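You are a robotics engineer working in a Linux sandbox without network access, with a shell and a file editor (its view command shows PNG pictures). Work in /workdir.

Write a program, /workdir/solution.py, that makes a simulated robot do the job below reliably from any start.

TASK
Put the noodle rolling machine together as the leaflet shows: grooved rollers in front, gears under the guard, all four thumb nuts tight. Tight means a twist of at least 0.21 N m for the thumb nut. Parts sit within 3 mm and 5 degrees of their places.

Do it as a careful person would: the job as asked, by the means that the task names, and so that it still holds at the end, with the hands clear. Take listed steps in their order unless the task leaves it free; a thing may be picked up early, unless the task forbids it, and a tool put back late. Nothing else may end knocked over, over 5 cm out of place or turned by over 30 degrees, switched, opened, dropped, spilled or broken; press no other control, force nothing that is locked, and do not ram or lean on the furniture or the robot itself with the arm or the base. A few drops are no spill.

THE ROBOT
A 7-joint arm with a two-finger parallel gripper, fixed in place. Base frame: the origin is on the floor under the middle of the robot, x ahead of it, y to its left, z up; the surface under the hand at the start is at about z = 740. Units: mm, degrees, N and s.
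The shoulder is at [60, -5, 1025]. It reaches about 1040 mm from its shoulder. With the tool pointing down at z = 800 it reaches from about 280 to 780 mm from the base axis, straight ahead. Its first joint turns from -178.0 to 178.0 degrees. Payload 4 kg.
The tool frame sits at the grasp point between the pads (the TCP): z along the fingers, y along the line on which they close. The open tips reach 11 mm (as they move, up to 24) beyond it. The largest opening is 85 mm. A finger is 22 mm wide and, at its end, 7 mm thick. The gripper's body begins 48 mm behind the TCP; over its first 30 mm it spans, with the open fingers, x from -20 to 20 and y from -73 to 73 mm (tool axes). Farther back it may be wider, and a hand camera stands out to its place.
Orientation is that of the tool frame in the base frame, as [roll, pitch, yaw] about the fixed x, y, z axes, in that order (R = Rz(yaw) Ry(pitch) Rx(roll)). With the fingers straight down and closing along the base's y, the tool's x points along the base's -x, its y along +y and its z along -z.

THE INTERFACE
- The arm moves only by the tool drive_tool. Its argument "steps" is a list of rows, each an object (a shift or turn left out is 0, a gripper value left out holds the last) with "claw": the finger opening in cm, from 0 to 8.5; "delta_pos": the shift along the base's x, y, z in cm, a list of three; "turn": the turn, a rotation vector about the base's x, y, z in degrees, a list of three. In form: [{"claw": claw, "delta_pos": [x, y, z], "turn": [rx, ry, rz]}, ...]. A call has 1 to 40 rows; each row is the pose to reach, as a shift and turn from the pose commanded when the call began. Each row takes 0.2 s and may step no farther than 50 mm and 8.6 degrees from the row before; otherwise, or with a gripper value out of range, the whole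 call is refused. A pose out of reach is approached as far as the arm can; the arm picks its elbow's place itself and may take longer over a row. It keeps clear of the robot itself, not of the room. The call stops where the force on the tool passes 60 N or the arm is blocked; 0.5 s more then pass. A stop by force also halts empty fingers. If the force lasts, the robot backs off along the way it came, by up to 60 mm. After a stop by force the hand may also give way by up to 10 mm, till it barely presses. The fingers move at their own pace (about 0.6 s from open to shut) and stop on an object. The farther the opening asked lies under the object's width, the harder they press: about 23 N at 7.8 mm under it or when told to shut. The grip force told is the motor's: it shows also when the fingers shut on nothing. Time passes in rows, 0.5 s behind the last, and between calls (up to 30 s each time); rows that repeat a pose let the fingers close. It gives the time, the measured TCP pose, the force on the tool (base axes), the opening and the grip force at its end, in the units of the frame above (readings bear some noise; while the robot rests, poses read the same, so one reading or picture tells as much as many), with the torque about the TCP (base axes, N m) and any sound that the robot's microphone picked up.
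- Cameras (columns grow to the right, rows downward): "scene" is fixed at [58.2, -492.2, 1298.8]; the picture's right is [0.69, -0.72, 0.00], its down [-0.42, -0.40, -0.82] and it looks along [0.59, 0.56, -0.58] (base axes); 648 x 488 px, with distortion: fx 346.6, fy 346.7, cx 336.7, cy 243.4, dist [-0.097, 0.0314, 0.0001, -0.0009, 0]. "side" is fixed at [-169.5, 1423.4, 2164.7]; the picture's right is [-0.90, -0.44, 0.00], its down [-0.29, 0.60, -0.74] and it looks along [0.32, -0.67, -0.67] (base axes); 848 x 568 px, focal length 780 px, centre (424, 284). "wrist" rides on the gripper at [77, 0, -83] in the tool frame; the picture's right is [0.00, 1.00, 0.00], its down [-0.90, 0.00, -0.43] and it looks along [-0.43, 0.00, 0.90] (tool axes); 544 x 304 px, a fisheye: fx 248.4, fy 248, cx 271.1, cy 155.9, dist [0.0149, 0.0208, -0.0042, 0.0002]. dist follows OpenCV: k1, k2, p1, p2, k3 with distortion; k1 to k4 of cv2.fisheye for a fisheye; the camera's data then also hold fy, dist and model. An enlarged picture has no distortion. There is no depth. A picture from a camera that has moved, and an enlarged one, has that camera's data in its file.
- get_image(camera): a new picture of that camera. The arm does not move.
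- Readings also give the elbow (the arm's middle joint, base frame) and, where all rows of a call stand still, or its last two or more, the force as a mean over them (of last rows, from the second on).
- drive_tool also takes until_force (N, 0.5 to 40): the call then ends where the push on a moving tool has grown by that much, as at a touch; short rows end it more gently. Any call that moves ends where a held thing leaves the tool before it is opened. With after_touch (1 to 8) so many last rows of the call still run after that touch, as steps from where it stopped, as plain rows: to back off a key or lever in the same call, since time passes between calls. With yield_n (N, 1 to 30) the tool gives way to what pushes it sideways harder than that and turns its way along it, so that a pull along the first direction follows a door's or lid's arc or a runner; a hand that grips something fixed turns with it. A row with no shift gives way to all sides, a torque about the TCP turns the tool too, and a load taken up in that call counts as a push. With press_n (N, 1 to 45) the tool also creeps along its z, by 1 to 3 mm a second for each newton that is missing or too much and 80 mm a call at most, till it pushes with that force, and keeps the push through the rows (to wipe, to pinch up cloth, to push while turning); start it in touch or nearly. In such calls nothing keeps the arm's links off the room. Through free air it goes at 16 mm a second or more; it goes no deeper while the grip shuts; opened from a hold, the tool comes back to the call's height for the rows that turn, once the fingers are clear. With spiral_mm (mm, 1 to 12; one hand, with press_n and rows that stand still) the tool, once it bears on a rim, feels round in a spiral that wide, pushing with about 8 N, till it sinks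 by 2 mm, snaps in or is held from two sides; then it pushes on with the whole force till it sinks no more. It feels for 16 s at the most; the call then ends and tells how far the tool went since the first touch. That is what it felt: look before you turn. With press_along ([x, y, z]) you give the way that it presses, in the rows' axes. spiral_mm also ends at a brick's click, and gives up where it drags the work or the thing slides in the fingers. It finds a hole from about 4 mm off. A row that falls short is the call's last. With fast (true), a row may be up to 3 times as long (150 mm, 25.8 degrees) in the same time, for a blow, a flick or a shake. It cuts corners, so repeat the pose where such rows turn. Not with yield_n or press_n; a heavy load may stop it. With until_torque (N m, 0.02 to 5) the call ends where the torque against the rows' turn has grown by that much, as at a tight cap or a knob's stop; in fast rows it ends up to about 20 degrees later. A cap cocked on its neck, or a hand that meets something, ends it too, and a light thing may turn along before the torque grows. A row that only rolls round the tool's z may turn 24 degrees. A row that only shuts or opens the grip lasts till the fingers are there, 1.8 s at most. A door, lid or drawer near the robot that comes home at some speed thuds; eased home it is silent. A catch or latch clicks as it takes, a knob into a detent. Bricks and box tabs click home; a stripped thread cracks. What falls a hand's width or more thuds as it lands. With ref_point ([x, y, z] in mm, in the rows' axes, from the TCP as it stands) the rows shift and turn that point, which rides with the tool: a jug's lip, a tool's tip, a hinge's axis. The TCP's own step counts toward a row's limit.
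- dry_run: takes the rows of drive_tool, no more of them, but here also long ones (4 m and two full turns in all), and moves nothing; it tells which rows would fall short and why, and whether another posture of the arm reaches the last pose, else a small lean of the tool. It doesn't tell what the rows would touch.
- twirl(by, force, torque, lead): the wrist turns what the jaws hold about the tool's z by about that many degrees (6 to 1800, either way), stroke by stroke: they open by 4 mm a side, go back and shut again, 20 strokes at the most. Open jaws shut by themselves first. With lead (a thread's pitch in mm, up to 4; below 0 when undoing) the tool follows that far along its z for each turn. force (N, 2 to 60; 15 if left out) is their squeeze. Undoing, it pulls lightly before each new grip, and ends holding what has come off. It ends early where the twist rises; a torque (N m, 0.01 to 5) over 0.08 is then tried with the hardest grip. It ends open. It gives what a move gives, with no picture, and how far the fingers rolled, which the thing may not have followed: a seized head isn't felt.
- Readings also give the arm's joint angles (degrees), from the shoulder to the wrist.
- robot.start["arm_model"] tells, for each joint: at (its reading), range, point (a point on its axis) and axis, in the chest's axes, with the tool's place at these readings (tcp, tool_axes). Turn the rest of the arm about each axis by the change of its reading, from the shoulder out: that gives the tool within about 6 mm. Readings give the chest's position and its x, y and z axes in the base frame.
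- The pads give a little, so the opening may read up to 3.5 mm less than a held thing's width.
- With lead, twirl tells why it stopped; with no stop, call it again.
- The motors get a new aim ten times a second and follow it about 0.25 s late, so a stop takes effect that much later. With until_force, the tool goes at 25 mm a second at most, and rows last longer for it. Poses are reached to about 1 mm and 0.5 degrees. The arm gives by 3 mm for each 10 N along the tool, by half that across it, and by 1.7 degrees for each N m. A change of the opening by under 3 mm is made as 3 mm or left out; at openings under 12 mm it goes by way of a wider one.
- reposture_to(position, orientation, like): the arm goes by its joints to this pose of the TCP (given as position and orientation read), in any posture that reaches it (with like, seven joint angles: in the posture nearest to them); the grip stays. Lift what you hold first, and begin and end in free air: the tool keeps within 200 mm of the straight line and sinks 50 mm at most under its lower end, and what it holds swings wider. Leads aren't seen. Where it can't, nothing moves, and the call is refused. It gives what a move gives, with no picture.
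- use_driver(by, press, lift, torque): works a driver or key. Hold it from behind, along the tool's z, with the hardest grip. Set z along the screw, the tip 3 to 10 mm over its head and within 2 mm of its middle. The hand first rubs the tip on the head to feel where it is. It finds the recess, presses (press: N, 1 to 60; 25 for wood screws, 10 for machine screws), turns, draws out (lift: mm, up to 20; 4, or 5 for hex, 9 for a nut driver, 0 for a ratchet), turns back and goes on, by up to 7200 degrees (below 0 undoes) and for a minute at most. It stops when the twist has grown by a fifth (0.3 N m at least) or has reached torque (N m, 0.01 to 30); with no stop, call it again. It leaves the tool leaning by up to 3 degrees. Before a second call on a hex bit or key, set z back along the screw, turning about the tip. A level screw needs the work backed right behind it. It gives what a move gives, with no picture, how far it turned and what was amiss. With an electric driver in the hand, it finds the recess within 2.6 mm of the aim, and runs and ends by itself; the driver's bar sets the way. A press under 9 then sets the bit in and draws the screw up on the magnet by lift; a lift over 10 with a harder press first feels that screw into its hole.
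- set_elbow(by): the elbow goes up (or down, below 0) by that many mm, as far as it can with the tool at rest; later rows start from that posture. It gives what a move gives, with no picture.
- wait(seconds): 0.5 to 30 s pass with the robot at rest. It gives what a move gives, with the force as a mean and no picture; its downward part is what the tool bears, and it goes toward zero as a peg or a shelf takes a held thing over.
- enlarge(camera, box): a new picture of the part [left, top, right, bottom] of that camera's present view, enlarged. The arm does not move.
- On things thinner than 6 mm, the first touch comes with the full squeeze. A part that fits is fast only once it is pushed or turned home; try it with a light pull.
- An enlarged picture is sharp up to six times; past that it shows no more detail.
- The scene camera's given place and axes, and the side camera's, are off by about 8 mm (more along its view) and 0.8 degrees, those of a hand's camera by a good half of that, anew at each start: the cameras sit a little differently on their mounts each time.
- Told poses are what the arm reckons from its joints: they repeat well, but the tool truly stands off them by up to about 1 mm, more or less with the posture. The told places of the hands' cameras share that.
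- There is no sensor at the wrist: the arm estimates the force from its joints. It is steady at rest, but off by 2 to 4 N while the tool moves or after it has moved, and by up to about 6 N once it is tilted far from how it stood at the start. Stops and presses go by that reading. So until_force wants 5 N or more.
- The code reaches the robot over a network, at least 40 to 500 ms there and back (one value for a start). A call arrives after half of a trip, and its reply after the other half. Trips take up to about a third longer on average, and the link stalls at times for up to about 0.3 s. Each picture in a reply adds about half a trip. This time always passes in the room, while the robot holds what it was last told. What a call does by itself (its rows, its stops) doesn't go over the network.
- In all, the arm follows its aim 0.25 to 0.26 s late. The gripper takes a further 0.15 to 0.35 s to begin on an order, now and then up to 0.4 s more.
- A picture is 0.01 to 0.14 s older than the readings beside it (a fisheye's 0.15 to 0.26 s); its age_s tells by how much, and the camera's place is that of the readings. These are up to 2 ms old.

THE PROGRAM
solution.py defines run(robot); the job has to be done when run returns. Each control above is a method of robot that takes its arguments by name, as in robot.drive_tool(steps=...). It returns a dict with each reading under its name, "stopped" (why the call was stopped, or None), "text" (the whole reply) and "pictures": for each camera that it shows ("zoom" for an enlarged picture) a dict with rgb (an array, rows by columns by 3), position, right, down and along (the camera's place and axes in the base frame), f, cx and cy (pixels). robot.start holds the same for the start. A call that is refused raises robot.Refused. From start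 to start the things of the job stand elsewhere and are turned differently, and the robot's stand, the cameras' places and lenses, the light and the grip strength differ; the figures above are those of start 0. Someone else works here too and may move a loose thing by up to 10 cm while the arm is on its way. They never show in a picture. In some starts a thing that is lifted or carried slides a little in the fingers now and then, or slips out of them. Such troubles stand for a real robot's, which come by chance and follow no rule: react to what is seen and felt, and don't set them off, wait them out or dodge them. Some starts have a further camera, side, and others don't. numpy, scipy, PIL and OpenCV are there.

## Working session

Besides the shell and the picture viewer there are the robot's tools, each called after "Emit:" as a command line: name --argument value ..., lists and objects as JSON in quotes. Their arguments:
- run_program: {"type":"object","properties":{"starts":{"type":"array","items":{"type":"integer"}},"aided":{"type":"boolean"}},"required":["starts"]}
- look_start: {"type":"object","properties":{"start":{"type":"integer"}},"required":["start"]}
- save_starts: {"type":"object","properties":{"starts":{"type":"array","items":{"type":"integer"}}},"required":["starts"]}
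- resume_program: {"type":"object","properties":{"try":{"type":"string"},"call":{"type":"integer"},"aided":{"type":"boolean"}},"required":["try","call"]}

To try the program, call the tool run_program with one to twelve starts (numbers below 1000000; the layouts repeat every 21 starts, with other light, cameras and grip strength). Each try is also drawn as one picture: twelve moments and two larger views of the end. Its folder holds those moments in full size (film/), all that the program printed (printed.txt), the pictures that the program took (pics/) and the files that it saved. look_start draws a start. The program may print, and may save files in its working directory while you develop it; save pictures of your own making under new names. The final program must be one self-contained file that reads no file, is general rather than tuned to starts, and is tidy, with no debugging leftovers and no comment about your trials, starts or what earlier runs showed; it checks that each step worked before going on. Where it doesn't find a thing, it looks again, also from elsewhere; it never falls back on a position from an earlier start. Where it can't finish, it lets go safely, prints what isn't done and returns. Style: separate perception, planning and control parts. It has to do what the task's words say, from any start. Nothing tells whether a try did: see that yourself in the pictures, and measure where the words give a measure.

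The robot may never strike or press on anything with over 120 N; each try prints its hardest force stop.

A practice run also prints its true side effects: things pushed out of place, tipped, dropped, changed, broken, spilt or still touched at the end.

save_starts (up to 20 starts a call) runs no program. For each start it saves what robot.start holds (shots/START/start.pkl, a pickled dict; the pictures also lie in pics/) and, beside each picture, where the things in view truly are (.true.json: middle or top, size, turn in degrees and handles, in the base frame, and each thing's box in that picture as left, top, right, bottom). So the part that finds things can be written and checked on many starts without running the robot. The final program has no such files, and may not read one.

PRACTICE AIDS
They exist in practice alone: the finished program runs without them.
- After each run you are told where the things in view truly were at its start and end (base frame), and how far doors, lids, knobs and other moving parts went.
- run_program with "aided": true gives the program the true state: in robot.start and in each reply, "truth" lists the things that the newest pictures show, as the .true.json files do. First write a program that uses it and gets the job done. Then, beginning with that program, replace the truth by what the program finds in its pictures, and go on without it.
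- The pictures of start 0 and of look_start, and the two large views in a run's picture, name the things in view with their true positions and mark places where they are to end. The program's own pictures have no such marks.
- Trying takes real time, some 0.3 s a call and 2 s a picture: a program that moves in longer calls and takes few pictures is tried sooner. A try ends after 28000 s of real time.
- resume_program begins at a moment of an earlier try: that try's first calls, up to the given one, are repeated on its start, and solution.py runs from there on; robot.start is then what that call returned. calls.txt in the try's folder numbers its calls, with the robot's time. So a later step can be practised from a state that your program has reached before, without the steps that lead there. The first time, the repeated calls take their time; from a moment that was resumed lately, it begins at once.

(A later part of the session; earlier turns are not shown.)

View /workdir/pics/a.png

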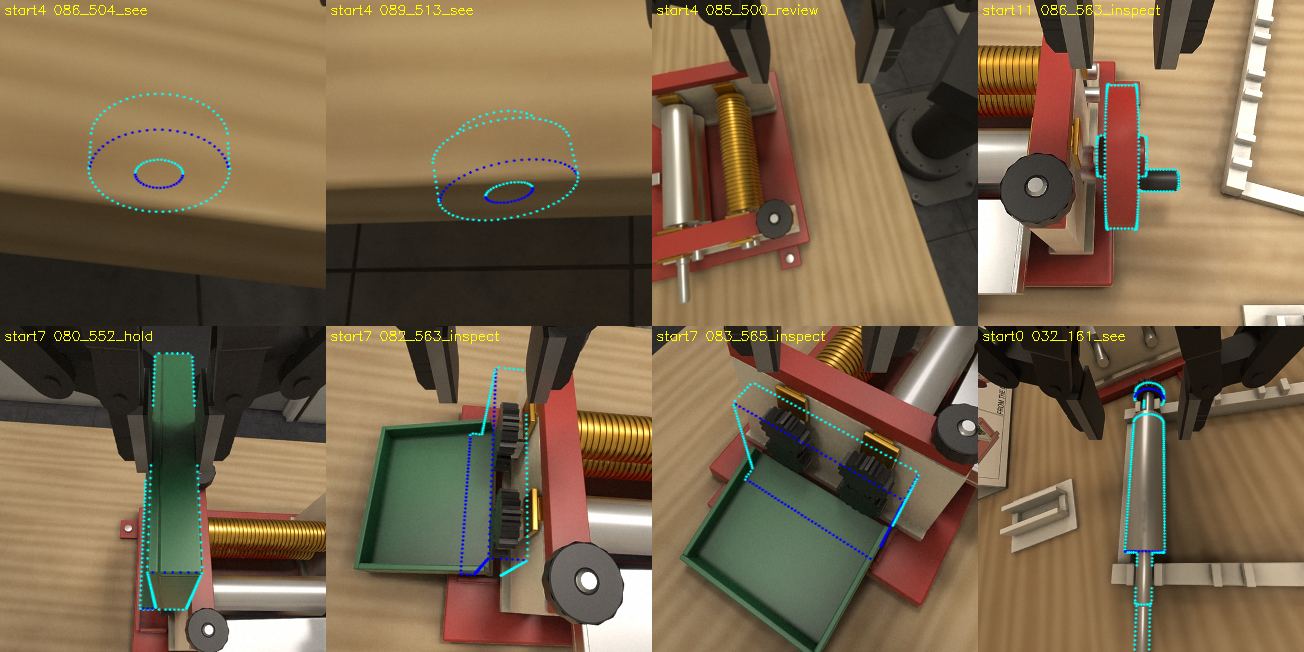

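```bash
cd /workdir && wc -l src/*.py && cat src/a_geometry.py src/b_shapes.py
```

```text
   263 src/a_geometry.py
   210 src/b_shapes.py
   282 src/c_vision.py
   264 src/d_finding.py
   157 src/e_reach.py
   327 src/f_grasps.py
   156 src/g_arm.py
   391 src/h_job.py
  2050 total
"""Assembles the noodle rolling machine as its leaflet shows.

The file has five parts: geometry, the shapes of the things, perception, planning and control.
Lengths are in mm, angles in degrees, poses are 4 x 4 matrices in the robot's base frame.
"""
import contextlib
import dataclasses
import functools
import itertools
import math
from dataclasses import dataclass

import cv2
import numpy as np
from scipy.optimize import least_squares
from scipy.spatial.transform import Rotation

# ======================================================================================
# Geometry
# ======================================================================================

X, Y, Z = np.eye(3)


def unit(v):
    v = np.asarray(v, float)
    return v / np.maximum(np.linalg.norm(v, axis=-1, keepdims=True), 1e-12)


def shift(x=0.0, y=0.0, z=0.0):
    pose = np.eye(4)
    pose[:3, 3] = x, y, z
    return pose


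def turn(axis, degrees):
    pose = np.eye(4)
    pose[:3, :3] = Rotation.from_rotvec(np.asarray(axis, float) * degrees, degrees=True).as_matrix()
    return pose


def frame(origin, x, y, z):
    pose = shift(*origin)
    pose[:3, :3] = np.column_stack([x, y, z])
    return pose


def inverse(pose):
    back = np.eye(4)
    back[:3, :3], back[:3, 3] = pose[:3, :3].T, -pose[:3, 3] @ pose[:3, :3]
    return back


def apply(pose, points):
    return np.asarray(points, float) @ pose[:3, :3].T + pose[:3, 3]


def place_of(pose):
    return pose[:3, 3].copy()


def moved(pose, by):
    return shift(*by) @ pose


def twist(six):
    """The pose for a shift (mm) and a rotation vector (degrees)."""
    return shift(*six[:3]) @ turn(six[3:], 1.0)


def untwist(pose):
    return np.r_[pose[:3, 3], Rotation.from_matrix(pose[:3, :3]).as_rotvec(degrees=True)]


def gap(a, b):
    """Distance and angle between two poses."""
    six = untwist(inverse(a) @ b)
    return np.linalg.norm(six[:3]), np.linalg.norm(six[3:])


def bearing(v):
    return np.degrees(np.arctan2(v[1], v[0]))


def heading(degrees):
    return turn(Z, degrees)[:3, 0]


def wrap(degrees):
    return (degrees + 180.0) % 360.0 - 180.0


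def angle_between(a, b):
    return np.degrees(np.arccos(np.clip(unit(a) @ unit(b), -1.0, 1.0)))


def spaced(low, high, step):
    """Middles of equal pieces of a range, each about a step long."""
    count = max(1, int((high - low) / step + 0.63))
    return low + (np.arange(count) + 0.5) * (high - low) / count


def spanning(low, high, step):
    """Values from one end of a range to the other, a step apart at most."""
    return np.linspace(low, high, int(np.ceil(abs(high - low) / step)) + 1)


def edge_rows(points, tangent, first, second, rounding, side=0.0):
    """Edge samples: core point, tangent, both face normals, rounding, and side for a rod's flank."""
    columns = [np.broadcast_to(c, points.shape) for c in (points, tangent, first, second)]
    return np.hstack(columns + [np.tile([rounding, side], (len(points), 1))])


class Box:
    """A block between the given ranges, with rounded edges."""

    def __init__(self, x, y, z, rounding=0.0, colour=None, drawn=True):
        limits = np.sort(np.array([x, y, z], float), axis=1)
        self.middle, self.half = limits.mean(1), (limits[:, 1] - limits[:, 0]) / 2
        self.rounding, self.colour, self.drawn = rounding, colour, drawn
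        normals = np.vstack([np.eye(3), -np.eye(3)])
        self.planes = np.column_stack([normals, normals @ self.middle + np.tile(self.half, 2)])

    def edges(self, step):
        rows, axes, core = [], np.eye(3), self.half - self.rounding
        for k, s, t in itertools.product(range(3), (-1, 1), (-1, 1)):
            i, j = (k + 1) % 3, (k + 2) % 3
            run = spaced(-core[k], core[k], step)[:, None] * axes[k]
            points = self.middle + run + s * core[i] * axes[i] + t * core[j] * axes[j]
            rows.append(edge_rows(points, axes[k], s * axes[i], t * axes[j], self.rounding))
        return np.vstack(rows)

    def skin(self, step):
        rows = []
        for k, s in itertools.product(range(3), (-1, 1)):
            runs = [[s * h] if i == k else spaced(-h, h, step) for i, h in enumerate(self.half)]
            points = self.middle + np.array(list(itertools.product(*runs)))
            rows.append(np.hstack([points, np.tile(s * np.eye(3)[k], (len(points), 1))]))
        return np.vstack(rows)

    def wire(self, step):
        runs = ([spanning(-h, h, step) if i == k else (-h, h) for i, h in enumerate(self.half)] for k in range(3))
        return self.middle + np.unique([point for run in runs for point in itertools.product(*run)], axis=0)


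class Rod:
    """A cylinder along axis 0, 1 or 2 through a point, over a range of that axis."""

    def __init__(self, axis, through, span, radius, rounding=0.0, colour=None, drawn=True):
        self.axis, self.u, self.v = np.roll(np.eye(3), -axis, axis=0)
        self.foot = np.asarray(through, float) * (1 - self.axis)
        self.span, self.radius, self.rounding = sorted(span), radius, rounding
        self.colour, self.drawn = colour, drawn
        normals = np.vstack([self.spokes(12), self.axis, -self.axis])
        reach = np.r_[np.full(12, 0.97 * radius), self.span[1], -self.span[0]]
        self.planes = np.column_stack([normals, normals @ self.foot + reach])

    def spokes(self, count):
        angles = np.arange(count)[:, None] * 2 * np.pi / count
        return np.cos(angles) * self.u + np.sin(angles) * self.v

    def rim(self, level, radius, facing, outward, step):
        spokes = self.spokes(max(12, int(2 * np.pi * self.radius / step / 4 + 0.37) * 4))
        points = self.foot + level * self.axis + radius * spokes
        return edge_rows(points, np.cross(self.axis, spokes), facing * self.axis, outward * spokes, self.rounding)

    def edges(self, step):
        r, (low, high) = self.rounding, self.span
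        core = self.foot + spaced(low + r, high - r, step)[:, None] * self.axis
        flanks = [edge_rows(core, self.axis, 0, 0, self.radius, side) for side in (-1, 1)]
        return np.vstack(flanks + [self.rim(low + r, self.radius - r, -1, 1, step),
                                   self.rim(high - r, self.radius - r, 1, 1, step)])

    def skin(self, step):
        spokes = self.spokes(max(8, int(2 * np.pi * self.radius / step)))
        rows = [np.hstack([self.foot + level * self.axis + self.radius * spokes, spokes])
                for level in spaced(*self.span, step)]
        for (level, facing), radius in itertools.product(zip(self.span, (-1, 1)), spaced(0, self.radius, step)):
            spokes = self.spokes(max(3, int(2 * np.pi * radius / step)))
            points = self.foot + level * self.axis + radius * spokes
            rows.append(np.hstack([points, np.tile(facing * self.axis, (len(points), 1))]))
        return np.vstack(rows)

    def wire(self, step):
        ring = self.foot + self.radius * self.spokes(max(2, int(np.pi * self.radius / step / 2)) * 4)
        return np.vstack([ring + level * self.axis for level in spanning(*self.span, 1.5 * step)])


def bore(axis, mouth, facing, radius, step=1.5):
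    """Edge samples of the mouth of a round hole."""
    return Rod(axis, mouth, (0, 1), radius).rim(mouth[axis], radius, facing, -1, step)


class Shape:
    """A rigid thing made of boxes and rods, with samples of its edges and of its skin."""

    def __init__(self, solids, marks=(), step=3.0, colour=None):
        self.solids = solids
        self.planes = np.stack([s.planes[np.arange(14) % len(s.planes)] for s in solids])
        edges, skin, self.colours = list(marks), [], []
        owners = [-1] * sum(len(rows) for rows in marks)
        for index, solid in enumerate(solids):
            others = np.arange(len(solids)) != index
            rows = solid.skin(2 * step)
            rows = rows[self.distance(rows[:, :3], others) > 0.05]
            skin.append(rows)
            self.colours += [solid.colour or colour] * len(rows)
            if solid.drawn:
                rows = solid.edges(step)
                corner = rows[:, :3] + rows[:, 12:13] * (rows[:, 6:9] + rows[:, 9:12])
                edges.append(rows[(self.distance(corner, others) > 0.3) | (rows[:, 13] != 0)])
                owners += [index] * len(edges[-1])
        self.owners = np.array(owners)
        self.edges = np.vstack(edges) if edges else np.zeros((0, 14))
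        self.skin, self.colours = np.vstack(skin), np.array(self.colours)
        self.wire, self.sketch = (np.vstack([solid.wire(k * step) for solid in solids]) for k in (2, 8))
        self.low, self.high = self.wire.min(0), self.wire.max(0)
        self.middle, self.radius = (self.low + self.high) / 2, np.linalg.norm(self.high - self.low) / 2

    def distance(self, points, which=slice(None)):
        """How far points lie outside the shape (at least); negative inside."""
        planes = self.planes[which]
        return (planes[..., :3] @ points.T - planes[..., 3:]).max(1).min(0, initial=np.inf)

    def nearest(self, points, enough):
        """The least distance of the points, up to what is enough."""
        near = ((points > self.low - enough) & (points < self.high + enough)).all(1)
        return self.distance(points[near]).min(initial=enough)

    def hides(self, eye, points, margin, owners=-1):
        """Which points the shape, grown by a margin, hides from the eye; a point's own solid doesn't count."""
        normals, reach = self.planes[..., :3], self.planes[..., 3:] + margin
        inside = reach - normals @ points.T
        rate = normals @ (eye - points).T
        cut = inside / np.where(np.abs(rate) < 1e-9, 1e-9, rate)
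        enter = np.where(rate <= -1e-9, cut, 0.0).max(1, initial=0.0)
        leave = np.where(rate > -1e-9, cut, 1.0).min(1, initial=1.0)
        return ((enter < leave) & (np.arange(len(self.planes))[:, None] != owners)).any(0)

    def outline(self, eye):
        """Edge points that the eye sees, their tangents, which are silhouettes, and their rows."""
        core, tangent, first, second = (self.edges[:, k:k + 3] for k in (0, 3, 6, 9))
        rounding, side = self.edges[:, 12], self.edges[:, 13]
        sight = eye - core
        sees_first, sees_second = (sight * first).sum(1) > rounding, (sight * second).sum(1) > rounding
        across, outward = unit(np.cross(tangent, sight)), unit(first + second)
        across *= np.where(side != 0, side, np.sign((across * outward).sum(1)))[:, None]
        crease = sees_first & sees_second
        points = core + rounding[:, None] * np.where(crease[:, None], outward, across)
        rows = np.flatnonzero(sees_first | sees_second | (side != 0))
        rows = rows[~self.hides(eye, points[rows] + 0.3 * unit(sight[rows]), -0.1, self.owners[rows])]
        return points[rows], tangent[rows], ~crease[rows], rows


def clearance(shape, pose, others, enough):
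    """The room between a posed shape and the other (shape, pose) pairs, up to what is enough."""
    for other, there in others:
        between = inverse(there) @ pose
        middle = apply(between, shape.middle)
        if np.linalg.norm(middle - np.clip(middle, other.low, other.high)) < shape.radius + enough:
            enough = other.nearest(apply(between, shape.wire), enough)
            enough = shape.nearest(apply(inverse(between), other.wire), enough)
    return enough


# ======================================================================================
# The shapes of the things, and their places in the machine
# ======================================================================================
# The machine's frame lies on the base plate between the studs: x to the back, y to the left.

BENCH_HEIGHT = 740.0
PLATE = 14.0
STUD_X, STUD_Y, STUD_TOP = 66.0, 79.0, 122.5
POST_X, POST_TOP = 78.0, 27.5
SLOT_X, FRAME_TOP, BAR_TOP = 30.0, 94.0, 106.0
LOWER_AXLE, UPPER_AXLE = 33.0, 65.0
SHAFT_SHOULDER, SHAFT_END = 97.0, 127.0
NUT_TOP, KNURL_RIDGES, THREAD_PITCH = 14.7, 14, 1.25
SIGNS = (-1, 1)


def base_shape():
    solids = [Box((-87.3, 97.4), (-131.6, 107.8), (-PLATE, 0), 1.5),
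              Box((POST_X - 6.7, POST_X + 6.7), (-6.7, 6.7), (0, POST_TOP), 1.0, "steel"),
              Box((-60.5, 60.5), (-130, -126.5), (0, 6), drawn=False)]
    for s in SIGNS:
        solids.append(Box((s * 57.2, s * 60.5), (-126.5, -96.7), (0, 6), drawn=False))
        solids += [Rod(2, (s * STUD_X, t * STUD_Y, 0), (0, STUD_TOP), 3.9, 1.0, "steel") for t in SIGNS]
    for screw, ear in ((120, (107.8, 130)), (-144.1, (-154, -131.6))):
        solids += [Box((-71.9, -48.1), ear, (-PLATE, -9.5), 0.5),
                   Rod(2, (-60, screw, 0), (-9.5, -7), 4.3, 0.5, "steel")]
    return Shape(solids, colour="red")


def frame_shape():
    wall = (-9, 9)
    solids = [Box((-15, 15), (-78, 78), (0, 7)), Box(wall, (-78, 78), (7, 27))]
    solids += [Box(wall, tooth, (27, FRAME_TOP)) for tooth in ((-78, -36.8), (-23.2, 23.2), (36.8, 78))]
    return Shape(solids, [bore(2, (0, s * STUD_X, FRAME_TOP), 1, 4.7) for s in SIGNS], colour="pale")


def bar_shape():
    return Shape([Box((-8.9, 8.9), (-78, 78), (0, 12))],
                 [bore(2, (0, s * STUD_X, 12), 1, 4.9) for s in SIGNS], 2.0, "red")


def block_shape():
    flanges = [Box((s * 9.7, s * 12.4), (-11, 11), (0, 22), 0.9) for s in SIGNS]
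    return Shape(flanges + [Box((-9.7, 9.7), (-5.8, 5.8), (0, 21.9), 0.3)], (), 1.2, "brass")


def nut_shape():
    return Shape([Rod(2, (0, 0, 0), (4.8, NUT_TOP), 14.8, 0.9), Rod(2, (0, 0, 0), (0, 4.8), 9, 0.5)],
                 [bore(2, (0, 0, NUT_TOP), 1, 5.0, 0.8), bore(2, (0, 0, 0), -1, 5.0, 0.8)], 1.5, "dark")


def roller_shape(colour, driven=False):
    spans = [((-63, 63), 16, colour), ((-SHAFT_SHOULDER, -63), 6, "steel"), ((63, 95.8), 6, "steel"),
             ((95.8, 105), 16.7, "dark")] + driven * [((-SHAFT_END, -SHAFT_SHOULDER), 4.9, "steel")]
    return Shape([Rod(0, (0, 0, 0), span, radius, 0.5, paint) for span, radius, paint in spans], (), 2.5)


def guard_shape():
    solids = [Box((0.4, 4.3), (-56, 56), (0, 92), 0.8), Box((4.3, 14), (-56, 56), (0, 3.9), 0.8),
              Box((-14.5, 0.4), (-56, 56), (88, 92), 0.8)]
    return Shape(solids + [Box((-14.5, 0.4), (s * 52, s * 56), (0, 88), 0.8) for s in SIGNS], colour="green")


def feed_table_shape():
    solids = [Box((-60, 60), (-26.5, 26.5), (46, 50), 0.8), Box((-30, 30), (-15.5, 15.5), (0, 46), 0.8, "dark")]
    return Shape(solids + [Box((s * 58, s * 60), (-26.5, 26.5), (50, 62), 0.8) for s in SIGNS], (), 2.5, "grey")


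def wheel_shape():
    solids = [Rod(0, (0, 0, 0), (-8, 8), 42, 0.7), Rod(0, (0, 0, 0), (-14, 14), 12, 0.7),
              Rod(0, (0, 0, 26), (-36, -8), 6.9, 2.0, "dark")]
    marks = [bore(0, (s * x, 0, 0), s, radius, step) for s in SIGNS for x, radius, step in ((14, 5.6, 1.5), (8, 34.3, 3.0))]
    return Shape(solids, marks, 2.0, "red")


def rack_shape():
    solids = [Box((s * 74, s * 84), (-124, 124), (0, 18)) for s in SIGNS]
    solids += [Box((-74, 74), (s * 114, s * 122), (0, 8)) for s in SIGNS]
    for s, t, y in itertools.product(SIGNS, SIGNS, (-93, -31, 31, 93)):
        solids.append(Box((s * 74, s * 84), (y + t * 7.5, y + t * 12.5), (18, 30), drawn=False))
    return Shape(solids, step=4.0, colour="pale")


def wheel_stand_shape():
    walls = [Box((s * 9.5, s * 13.5), (-28, 28), (4, 20)) for s in SIGNS]
    return Shape([Box((-27, 27), (-35, 35), (0, 4))] + walls, step=2.0, colour="pale")


def leaflet_shape():
    """The board, upright in its own frame, and the room that its prop takes behind it."""
    return Shape([Box((0, 3), (-210, 210), (0, 297), colour="pale"),
                  Box((3, 170), (-208, 208), (20, 295), colour="steel", drawn=False)], step=8.0)


def tip_reach(opening):
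    """How far the finger tips stand beyond the TCP at an opening."""
    return np.sqrt(57.5 ** 2 - (opening / 2 - 5.7) ** 2) - 33.2


@functools.lru_cache(maxsize=None)
def hand_shape(opening):
    """The gripper's fingers and palm in the tool frame."""
    pad, tip = opening / 2, tip_reach(opening)
    solids = [Box((-20, 20), (-42, 42), (-85, -56), drawn=False),
              Rod(2, (0, 0, 0), (-140, -78), 38.5, drawn=False)]
    knuckle = np.array([58 + 0.05 * opening, -63 - 0.28 * opening])
    for s in SIGNS:
        steps = [(11, 0, 7.3, 37.5, 0), (8, 7, 14, 38, 5), (8, 7, 18, 40, 18), (10, 5, 24, 45, 30),
                 (15, 1, 31, 57, 39)]
        solids += [Box((-wide, wide), (s * (pad + inner), s * (pad + outer)), (tip - far, tip - near), drawn=False)
                   for wide, inner, outer, far, near in steps]
        for part in (0.35, 0.7, 1.0):
            y, z = (1 - part) * np.array([pad + 25, tip - 51]) + part * knuckle
            inner = (1 - part) * pad + part * 8
            solids.append(Box((-20, 20), (s * inner, s * (y + 6)), (z - 12, z + 5), drawn=False))
    return Shape(solids, step=4.0)


def wrist_shape():
    """What rides behind the gripper: the wrist, the camera and the other attachments."""
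    boxes = [((62, 104), (-16, 16), (-118, -76)), ((30, 80), (-10, 10), (-135, -100)),
             ((30, 82), (-47, 47), (-190, -140)), ((-60, -35), (-16, 16), (-138, -90))]
    return Shape([Rod(2, (0, 0, 0), (-355, -140), 48, drawn=False)] + [Box(*box, drawn=False) for box in boxes], step=7.0)


@functools.lru_cache(maxsize=None)
def block_of_room(x, y, z):
    return Shape([Box(x, y, z, drawn=False)], step=200.0)


BASE, WRIST = base_shape(), wrist_shape()
BENCH = block_of_room((-1500, 1500), (-1500, 1500), (-100, 0))
ROBOT_STAND = (block_of_room((-200, 130), (-75, 75), (0, 1110)), np.eye(4))
WALL = block_of_room((0, 500), (-1500, 1500), (-100, 1500))


def resting(shape, tilt=np.eye(4), lift=0.0):
    """The pose of a tilted shape that rests on the bench, its middle over the origin."""
    middle = apply(tilt, shape.middle)
    return shift(-middle[0], -middle[1], lift - apply(tilt, shape.wire)[:, 2].min()) @ tilt


@dataclass(eq=False)
class Kind:
    """A sort of thing: how it looks, how it may lie, and how well that fixes its pose.

    The rests are lists of resting poses, from the usual ones to those that are hardest to set right.
    """
    name: str
    count: int
    shape: Shape
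    colour: str
    period: float
    rests: list
    play: tuple = (3, 3, 0.1, 0.05, 0.05, 4)
    telltale: Shape = None

    def rank(self, pose):
        """Which of the lists of rests a pose is nearest to."""
        return int(np.argmin([min(angle_between(pose[2, :3], rest[2, :3]) for rest in rests) for rests in self.rests]))


def kind_of(name, count, shape, colour, period, *falls, **more):
    rests = [[resting(shape, tilt) for tilt in tilts] for tilts in ([np.eye(4)], *falls)]
    return Kind(name, count, shape, colour, period, rests, **more)


def roller_kind(name, count, colour, driven=False):
    shape = roller_shape(colour, driven)
    spigot = Shape([Rod(0, (0, 0, 0), (-SHAFT_END, -SHAFT_SHOULDER - 5), 4.9, 0.5)], step=1.0) if driven else None
    return Kind(name, count, shape, colour, 360, [[resting(shape, lift=7.3)], [resting(shape)]],
                (3, 3, 0.15, 0.01, 0.1, 2), spigot)


def wheel_kind():
    shape = wheel_shape()
    rests = [[resting(shape, turn(X, roll)) for roll in range(0, 360, 30)],
             [resting(shape, turn(Y, 79) @ turn(X, roll)) for roll in range(0, 360, 45)], [resting(shape, turn(Y, -66))]]
    return Kind("hand wheel", 1, shape, "red", 360, rests, (3, 3, 1.2, 12, 2, 6))


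FRAME = kind_of("side frame", 2, frame_shape(), "pale", 180, [turn(Y, 93.7), turn(Y, -93.7)])
BAR = kind_of("clamp bar", 2, bar_shape(), "red", 180, [turn(Y, 90)])
BLOCK = kind_of("bearing block", 4, block_shape(), "brass", 180, [turn(X, 90)], [turn(Y, 90)], play=(2, 2, 0.1, 0.05, 0.05, 6))
NUT = kind_of("thumb nut", 4, nut_shape(), "dark", 360, [turn(X, 90)], [turn(X, 180)], play=(2, 2, 0.1, 0.05, 0.05, 6))
GUARD = kind_of("gear guard", 1, guard_shape(), "green", 360, [turn(Y, 96.3)], [turn(Y, -90)])
FEED_TABLE = kind_of("feed table", 1, feed_table_shape(), "grey", 180, [turn(X, 76.5), turn(X, -76.5)], [turn(X, 180)])
GROOVED, SMOOTH = roller_kind("grooved roller", 2, "brass"), roller_kind("smooth roller", 1, "grey")
DRIVE, WHEEL = roller_kind("drive roller", 1, "grey", True), wheel_kind()
RACK = kind_of("roller rack", 1, rack_shape(), "pale", 180)
STAND = kind_of("wheel stand", 1, wheel_stand_shape(), "pale", 180)
LEAFLET = leaflet_shape()
PARTS = [GUARD, WHEEL, BAR, FRAME, GROOVED, DRIVE, SMOOTH, FEED_TABLE, BLOCK, NUT]


@dataclass(eq=False)
class Thing:
    kind: Kind
    pose: np.ndarray
    fitted: bool = False

    @property
    def body(self):
        return self.kind.shape, self.pose

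    @property
    def middle(self):
        return apply(self.pose, self.kind.shape.middle)
```

```bash
cd /workdir && cat src/h_job.py
```

```text
# ======================================================================================
# Control: the job
# ======================================================================================

CALIBRATION_VIEWS = [(135, 45, 330), (100, 10, 260), (60, 45, 380), (20, 20, 300), (-20, 0, 380), (-60, 40, 280),
                     (-100, 15, 400), (-135, 45, 320)]
SURVEY_POINTS = [(-110, -450), (230, -450), (230, -150), (-110, -150), (-110, 150), (230, 150), (230, 450), (-110, 450)]
STROKE = 7.5 * 360 / KNURL_RIDGES  # ends between two ridges, so a nut that turned along looks different
SETBACKS_PER_SEAT = 10


class Job:
    """Looks, picks and places until the machine is together."""

    def __init__(self, robot):
        self.arm = Arm(robot)
        self.camera = HandCamera(self.arm)
        self.scene, self.seats = None, seats_of_leaflet()
        self.held, self.hold = None, None

    # ---- moving through free air ----

    def cloud(self):
        points = hand_cloud(self.arm.opening)
        return np.vstack([points, apply(self.hold, self.held.part.kind.shape.sketch)]) if self.held else points

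    def surroundings(self):
        return self.scene.surroundings(*([self.held.part] if self.held else []))

    def check_grip(self):
        if self.held and (self.arm.opening < max(self.held.grasp.width - 6, 0.3) or self.arm.lost_hold):
            self.lose_part("slipped out of the fingers")

    def lose_part(self, how):
        part, self.held = self.held.part, None
        self.scene.forget(part, apply(self.arm.tool @ self.hold, part.kind.shape.middle))
        raise Setback(f"the {part.kind.name} {how}")

    def must(self, arrived, what):
        self.check_grip()
        if not arrived:
            raise Setback(what)

    def cross(self, goal):
        risk = self.scene.drop_risk if self.held else lambda points: 3 * rise(points[:, 2], BENCH_HEIGHT + 150, BENCH_HEIGHT + 110)
        path = plan_path(self.arm.tool, self.arm.roll, goal, self.cloud(), self.surroundings(), risk)
        if path is None:
            raise Setback("no free path")
        self.must(self.arm.follow(path, 30.0 if self.held else 44.0), "stopped on the way")

    def go_home(self):
        self.cross(home_pose(self.arm.tool))
        if self.arm.drift > 15:
            self.arm.reposture()

    def travel(self, goal):
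        """Goes to a pose in free air, and raises the elbow, which drifts aside on the way."""
        try:
            self.cross(goal)
        except Setback:
            if self.arm.reply["stopped"] or self.arm.lost_hold:
                raise
            self.go_home()
            self.cross(goal)
        if self.arm.drift > 15:
            self.arm.raise_elbow()
        if self.arm.drift > 60:
            self.go_home()
            self.cross(goal)

    def withdraw(self, direction, least=0.0):
        goal = way_out(self.arm.tool, direction, self.cloud(), self.surroundings(), least)
        self.must(self.arm.drive(paced(straight(self.arm.tool, goal), 20.0) + [goal]), "stopped while withdrawing")

    # ---- looking ----

    def view_from(self, point, radius, options):
        tool = best_viewpoint(self.camera.mount, point, options, self.cloud(), self.surroundings())
        if tool is None:
            return []
        self.travel(tool)
        return [self.camera.picture(point, radius)]

    def view_from_above(self, point, radius, distance, side=0, slant=0):
        side += bearing(point - SHOULDER)
        return self.view_from(point, radius, [
            (abs(tilted - slant) / 10 + abs(turned) / 40 + more / 50, distance + more, side + turned, tilted, 18)
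            for tilted in range(-45, 41, 5) for turned in both_ways(30, 60) for more in (0, 100)])

    def measure_base(self):
        """Finds the base, and calibrates the hand camera on it."""
        self.scene = Scene(find_base(fixed_view(self.arm.reply["pictures"]["scene"])))
        middle, views = apply(self.scene.machine, (0, -10, 40)), []
        self.go_home()
        for side, slant, distance in CALIBRATION_VIEWS:
            side += bearing(middle - SHOULDER)
            views += self.view_from(middle, 165, [
                (less / 20 + more / 60 + abs(turned) / 20, distance + more, side + turned, slant - less, 25)
                for less in (0, 10, 20, 30) for more in (0, 50, 100) for turned in both_ways(15)])
        self.camera.gain = bench_gain(views, self.scene.machine)
        for view in views:
            view.gain = self.camera.gain
        for spread in (10, 4):
            self.scene.machine, correction = calibrate(views, self.scene.machine, spread)
            self.camera.mount = self.camera.mount @ correction
            for view in views:
                view.pose = view.pose @ correction

    def survey(self, side=0, fallen=False):
        """Looks over the whole bench."""
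        views = []
        for x, y in SURVEY_POINTS:
            views += self.view_from_above(apply(self.scene.bench, (x, y, 0)), 275, 540, side)
        if self.scene.leaflet is None:
            self.scene.chart(views)
        self.scene.update(views, (self.scene.bench, *self.scene.limits), fallen)
        dump('survey', views, self.scene.bodies())  # DEV
        note('survey: missing', [(k.name, self.scene.missing(k)) for k in PARTS if self.scene.missing(k)])  # DEV

    def review(self, point):
        """Looks round a point of the bench from two sides."""
        area = self.scene.area_round(point, 170)
        views = [view for side in (-60, 60) for view in self.view_from_above(place_of(area[0]), 200, 380, side, 15)]
        self.scene.update(views, area, fallen=True)
        dump('review', views, self.scene.bodies())  # DEV
        note('  review', point, 'missing', [(k.name, self.scene.missing(k)) for k in PARTS if self.scene.missing(k)])  # DEV

    def look_for(self, kind):
        """Searches for a part round the place where one was lost, and everywhere if there is no other."""
        point = self.scene.last_seen.get(kind)
        if point is not None:
            for side in range(0, 360, 90):
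                if not self.scene.loose(kind):
                    self.review(point + 200 * heading(side))
        for side, fallen in ((0, False), (60, True)):
            if not self.scene.loose(kind):
                self.survey(side, fallen)
        if not self.scene.loose(kind):
            raise Impasse(f"a {kind.name} is nowhere to be seen")

    def observe(self, part):
        """Measures a loose part anew from where the hand is."""
        kind, others = part.kind, self.scene.bodies(part)
        view = self.camera.picture(part.middle, kind.shape.radius + 12)
        guesses = [part.pose] + [part.pose @ twins(kind.shape)[1]] * (kind is GUARD)
        pose, merit = max((refit(kind, guess, [view], others) for guess in guesses), key=lambda item: item[1])
        note('  see', part.kind.name, '%.2f' % merit, untwist(inverse(part.pose) @ pose))  # DEV
        dump('see', [view], [(part.kind.shape, pose)], others)  # DEV
        if merit < 0.5:
            self.scene.forget(part, part.middle)
            raise Setback(f"the {kind.name} isn't where it was")
        turned, part.pose = gap(part.pose, pose)[1], pose
        if turned > 45:
            raise Setback(f"the {kind.name} faces the other way")

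    def measure_hold(self):
        """Measures how the held part sits in the fingers, where it may have slid."""
        shape, tool = self.held.part.kind.shape, self.arm.tool
        view = self.camera.picture(apply(tool @ self.hold, shape.middle), shape.radius + 10)
        pose, merit = fit_in_hand(self.held.part.kind, tool @ self.hold, view, tool)
        note('  hold %.2f' % merit, untwist(inverse(tool) @ pose @ inverse(self.hold)), 'width', self.arm.opening, 'F', self.arm.force)  # DEV
        dump('hold', [view], [(shape, pose)])  # DEV
        self.check_grip()
        self.hold = inverse(tool) @ pose
        return merit > 0.5

    def machine_near(self, seat):
        """The machine's frame as the hand camera shows it round a seat."""
        scene, target = self.scene, place_of(self.scene.machine @ seat.pose)
        hidden_by = [(self.held.part.kind.shape, self.arm.tool @ self.hold)]
        hidden_by += [part.body for part in scene.loose() if part is not self.held.part]
        if seat.guide is None:
            view = self.camera.picture((target + place_of(scene.machine)) / 2 + 20 * Z, 150)
            machine = scene.local_correction(view, target, hidden_by) @ scene.machine
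            dump('machine', [view], [(s, machine @ inverse(scene.machine) @ p) for s, p in scene.assembly()])  # DEV
        else:
            guide = seat.guide.part
            view = self.camera.picture(target + 15 * Z, 70)
            pivot = shift(*target) @ turn(Z, bearing(scene.machine[:3, 0]))
            spread = (0.7, 2.0 if guide.kind is DRIVE else 0.7, 0.3, 0.03, 0.03, 0.2)
            pose = fine_fit([guide.body], [view], pivot, spread, hidden_by + scene.assembly(guide),
                            reaches=(8, 6, 4, 3, 2.5)) @ guide.pose
            dump('machine', [view], [(guide.kind.shape, pose)])  # DEV
            machine = pose @ inverse(seat.guide.nominal(scene.machine, pose))
        note('  machine', untwist(inverse(scene.machine @ shift(*place_of(seat.pose))) @ machine @ shift(*place_of(seat.pose))))  # DEV
        return machine

    def seen_seated(self, seat, without=None):
        """The pose of the part that sits in a seat, as seen from here or else from two more sides; None if none does."""
        shape, others = seat.kind.shape, self.scene.bodies(without)
        middle = apply(self.scene.machine @ seat.pose, shape.middle)
        for side in (None, -60, 60):
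            views = ([self.camera.picture(middle, shape.radius + 25)] if side is None else
                     self.view_from_above(middle, shape.radius + 25, 150 + 1.5 * shape.radius, side, 25))
            pose = fit_in_seat(seat, self.scene.machine, views, others) if views else None
            if pose is not None:
                return pose
        return None

    # ---- handling ----

    def pick(self, move):
        arm, part = self.arm, move.part
        arm.set_opening(move.opening)
        tool = part.pose @ move.grasp.tool
        self.travel(way_out(tool, -tool[:3, 2], self.cloud(), self.surroundings(), 80))
        self.observe(part)
        tool = part.pose @ move.grasp.tool
        reached = arm.line(tool @ shift(z=-45), 20.0) and arm.slide(place_of(tool) - place_of(arm.tool), 5.0, until_force=8)
        note('  at grasp', untwist(inverse(tool) @ arm.tool), arm.reply['stopped'])  # DEV
        if reached:
            arm.set_opening(0)
            note('  closed', arm.opening, arm.reply['gripper_force'], untwist(inverse(tool) @ arm.tool), arm.force)  # DEV
        if not reached or abs(arm.opening - move.grasp.width + 1.5) > 3.5:
            arm.set_opening(move.opening)
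            self.withdraw(-tool[:3, 2], 80)
            self.scene.forget(part, part.middle)
            raise Setback(f"the grasp on the {part.kind.name} failed")
        miss = place_of(inverse(arm.tool) @ tool) * [1, 0, 1]
        self.held, self.hold = move, shift(*miss) @ inverse(move.grasp.tool)
        self.withdraw(Z, 20)

    def release(self, opening):
        self.held.part.pose, self.held = self.arm.tool @ self.hold, None
        self.arm.set_opening(opening)

    def push_along(self, way, goal, beyond, speed, force):
        """Slides along a way to so far beyond a pose, or till it is blocked; gives what is left to that pose."""
        def left():
            return (place_of(goal) - place_of(self.arm.tool)) @ way

        if left() + beyond > 0.3:
            self.arm.slide((left() + beyond) * way, speed, until_force=force)
        note('    push left %.1f' % left(), 'off', (inverse(goal) @ self.arm.tool)[:3, 3], 'F', self.arm.force, self.arm.reply['stopped'])  # DEV
        self.check_grip()
        return left()

    def set_down(self, goal):
        arm, width = self.arm, self.held.grasp.width
        self.travel(way_out(goal @ inverse(self.hold), Z, self.cloud(), self.surroundings(), 30))
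        self.measure_hold()
        tool = goal @ inverse(self.hold)
        if arm.line(moved(tool, 10 * Z), 15.0, until_force=8):
            self.push_along(-Z, tool, 3.0, 1.5, 6)
        self.check_grip()
        part = self.held.part
        self.release(width + 14)
        part.pose = settled(part.kind, part.pose, self.scene.bench)
        self.withdraw(-arm.tool[:3, 2], 40)

    def enter(self, move):
        """Brings the held part into its seat as far as the hand takes it."""
        arm, seat = self.arm, move.seat
        way = self.scene.machine[:3, :3] @ seat.way
        before = moved(move.goal @ inverse(self.hold), -(seat.travel + 10) * way)
        self.travel(way_out(before, Z, self.cloud(), self.surroundings()))
        self.must(self.measure_hold(), f"the {seat.name} isn't seen well in the fingers")
        goal = self.machine_near(seat) @ inverse(self.scene.machine) @ move.goal
        tool = goal @ inverse(self.hold)
        if abs(way[2]) < 0.5:
            self.must(arm.line(moved(tool, -(seat.travel + 10) * way), 15.0), "stopped before the seat")
        arm.aim(moved(tool, -(seat.travel + 3) * way), place_of(self.hold))
        note('  aimed', untwist(inverse(moved(goal, -(seat.travel + 3) * way)) @ arm.tool @ self.hold))  # DEV
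        for _ in range(3):
            if self.push_along(way, tool, 0.0 if seat.kind is WHEEL else 2.5, 1.5, 7) < 2.5:
                return
            arm.feel_in(way)
            note('    felt', [l for l in arm.reply['text'].splitlines() if 'went' in l or 'stopped' in l])  # DEV
        arm.slide((place_of(tool) - place_of(arm.tool)) @ way * way - (seat.travel + 10) * way, 6.0)
        self.must(False, f"the {seat.name} doesn't go in")

    def tighten(self, nut):
        """Screws a thumb nut down to a pose, until the hardest grip slips on it twice without turning it."""
        arm, angles, lead = self.arm, [], STROKE / 360 * THREAD_PITCH
        start = pose_of(np.r_[place_of(nut) + (4.5 + tip_reach(29)) * Z - SHOULDER, 0, 0, STROKE / 2])
        if lean_of(arm.tool) > 3:
            self.withdraw(-arm.tool[:3, 2], 40)
            self.travel(moved(start, 40 * Z))
        else:
            arm.spin(stance_of(arm.tool, arm.roll)[5] - STROKE / 2, 40)
        for stroke in range(24):
            if stroke == 0 or max(gap(arm.tool, start)) > 1.2:
                arm.line(start, 12.0)
            turned = arm.spin(STROKE, 0, lead)
            note('    stroke', stroke, apply(inverse(self.scene.machine), place_of(arm.tool)), 'w', arm.opening, 'F', arm.force, arm.reply['torque'], arm.reply['stopped'], arm.reply['joint angles'])  # DEV
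            if not turned or abs(arm.opening - 28.5) > 3:
                arm.set_opening(40)
                return False
            arm.spin(-STROKE, 40, -lead)
            if stroke >= 10:
                angles.append(knurl_angle(self.camera.picture(apply(nut, NUT.shape.middle), 22), nut))
                note('    knurl %.1f' % angles[-1])  # DEV
            if len(angles) >= 3 and np.abs(wrap(np.diff(angles[-3:]) * KNURL_RIDGES)).max() < 4 * KNURL_RIDGES:
                return True
        return False

    def push_home(self, wheel, rest):
        """Takes the wheel by the very top of its rim, where the fingers clear the machine, and slides it along its shaft."""
        arm, axis = self.arm, unit(wheel[:3, 0] * [1, 1, 0])
        top = place_of(wheel) + (36.5 + tip_reach(16)) * Z
        tool = min((frame(top, np.cross(s * axis, -Z), s * axis, -Z) for s in SIGNS), key=lambda pose: Posture(pose).strain())
        self.withdraw(-arm.tool[:3, 2], 30)
        arm.set_opening(25)
        self.travel(moved(tool, 40 * Z))
        arm.aim(moved(tool, 10 * Z), np.zeros(3))
        arm.slide(-10 * Z, 3.0, until_force=8)
        arm.set_opening(0)
        note('  home', arm.opening, untwist(inverse(tool) @ arm.tool), arm.force)  # DEV
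        self.push_along(axis, moved(tool, rest * axis), -0.5, 1.5, 7)
        arm.set_opening(21)

    def install(self, move):
        arm, seat, part = self.arm, move.seat, move.part
        self.enter(move)
        if seat.kind is GUARD:
            arm.slide(-2 * self.scene.machine[:3, 1], 1.0)
        self.release(move.grasp.width + (4 if seat.kind is FEED_TABLE else 8))
        let_go, part.pose = part.pose, self.scene.machine @ seat.nominal(self.scene.machine, part.pose)
        done = seat.kind is not NUT or any(self.tighten(shift(*let_go[:2, 3], part.pose[2, 3])) for _ in range(2))
        if seat.kind is WHEEL:
            self.push_home(let_go, np.linalg.norm(place_of(seat.let_go)))
        self.withdraw(-arm.tool[:3, 2], 60)
        pose = self.seen_seated(seat, part)
        if pose is None or not done:
            self.scene.forget(part, part.middle)
            raise Setback(f"the {seat.name} isn't seen in its place")
        seat.part, part.pose, part.fitted = part, pose, True

    # ---- the job as a whole ----

    def advance(self, seat):
        """Carries out one move toward filling a seat."""
        if self.held is None:
            while self.scene.unreviewed:
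                self.review(self.scene.unreviewed.pop())
            self.look_for(seat.kind)
            move = plan_move(self.scene, seat, self.seats)
            if move is None:
                raise Impasse(f"no way is found to fetch the {seat.name}")
            note(seat.name, '<-', move.part.kind.name, move.part.middle, 'seat' if move.seat else 'bench', 'w', move.grasp.width, move.opening, 'lean %.0f' % lean_of(move.part.pose @ move.grasp.tool), 't', self.arm.reply['time_s'])  # DEV
            self.pick(move)
        move = self.held
        move.attempts += 1
        if move.attempts > 2:
            self.set_down(move.part.pose)
        elif move.seat:
            self.install(move)
        else:
            self.set_down(move.goal)

    def fill(self, seat):
        for _ in range(SETBACKS_PER_SEAT):
            try:
                self.advance(seat)
            except Setback as setback:
                print(f"Trying again: {setback}.")
                note('SETBACK', setback)  # DEV
                self.get_clear()
            if seat.part is not None:
                return
        raise Impasse(f"the {seat.name} couldn't be fitted")

    def get_clear(self):
        """Takes the hand out of a tight place."""
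        with contextlib.suppress(Setback):
            self.withdraw(Z if self.held else -self.arm.tool[:3, 2], 20)

    def finish(self):
        """Puts back what the hand still holds, and takes the hand away."""
        with contextlib.suppress(Setback, self.arm.robot.Refused):
            if self.held:
                self.set_down(self.held.part.pose)
            if self.scene:
                self.get_clear()
                self.cross(home_pose(self.arm.tool))


def run(robot):
    job = Job(robot)
    try:
        job.measure_base()
        job.survey()
        for seat in job.seats:
            job.fill(seat)
    except (Impasse, Setback, robot.Refused) as reason:
        print(f"Stopped: {reason}.")
    job.finish()
    left = [seat.name for seat in job.seats if seat.part is None]
    print("Not fitted: " + ", ".join(left) + "." if left else "The machine is together.")
```

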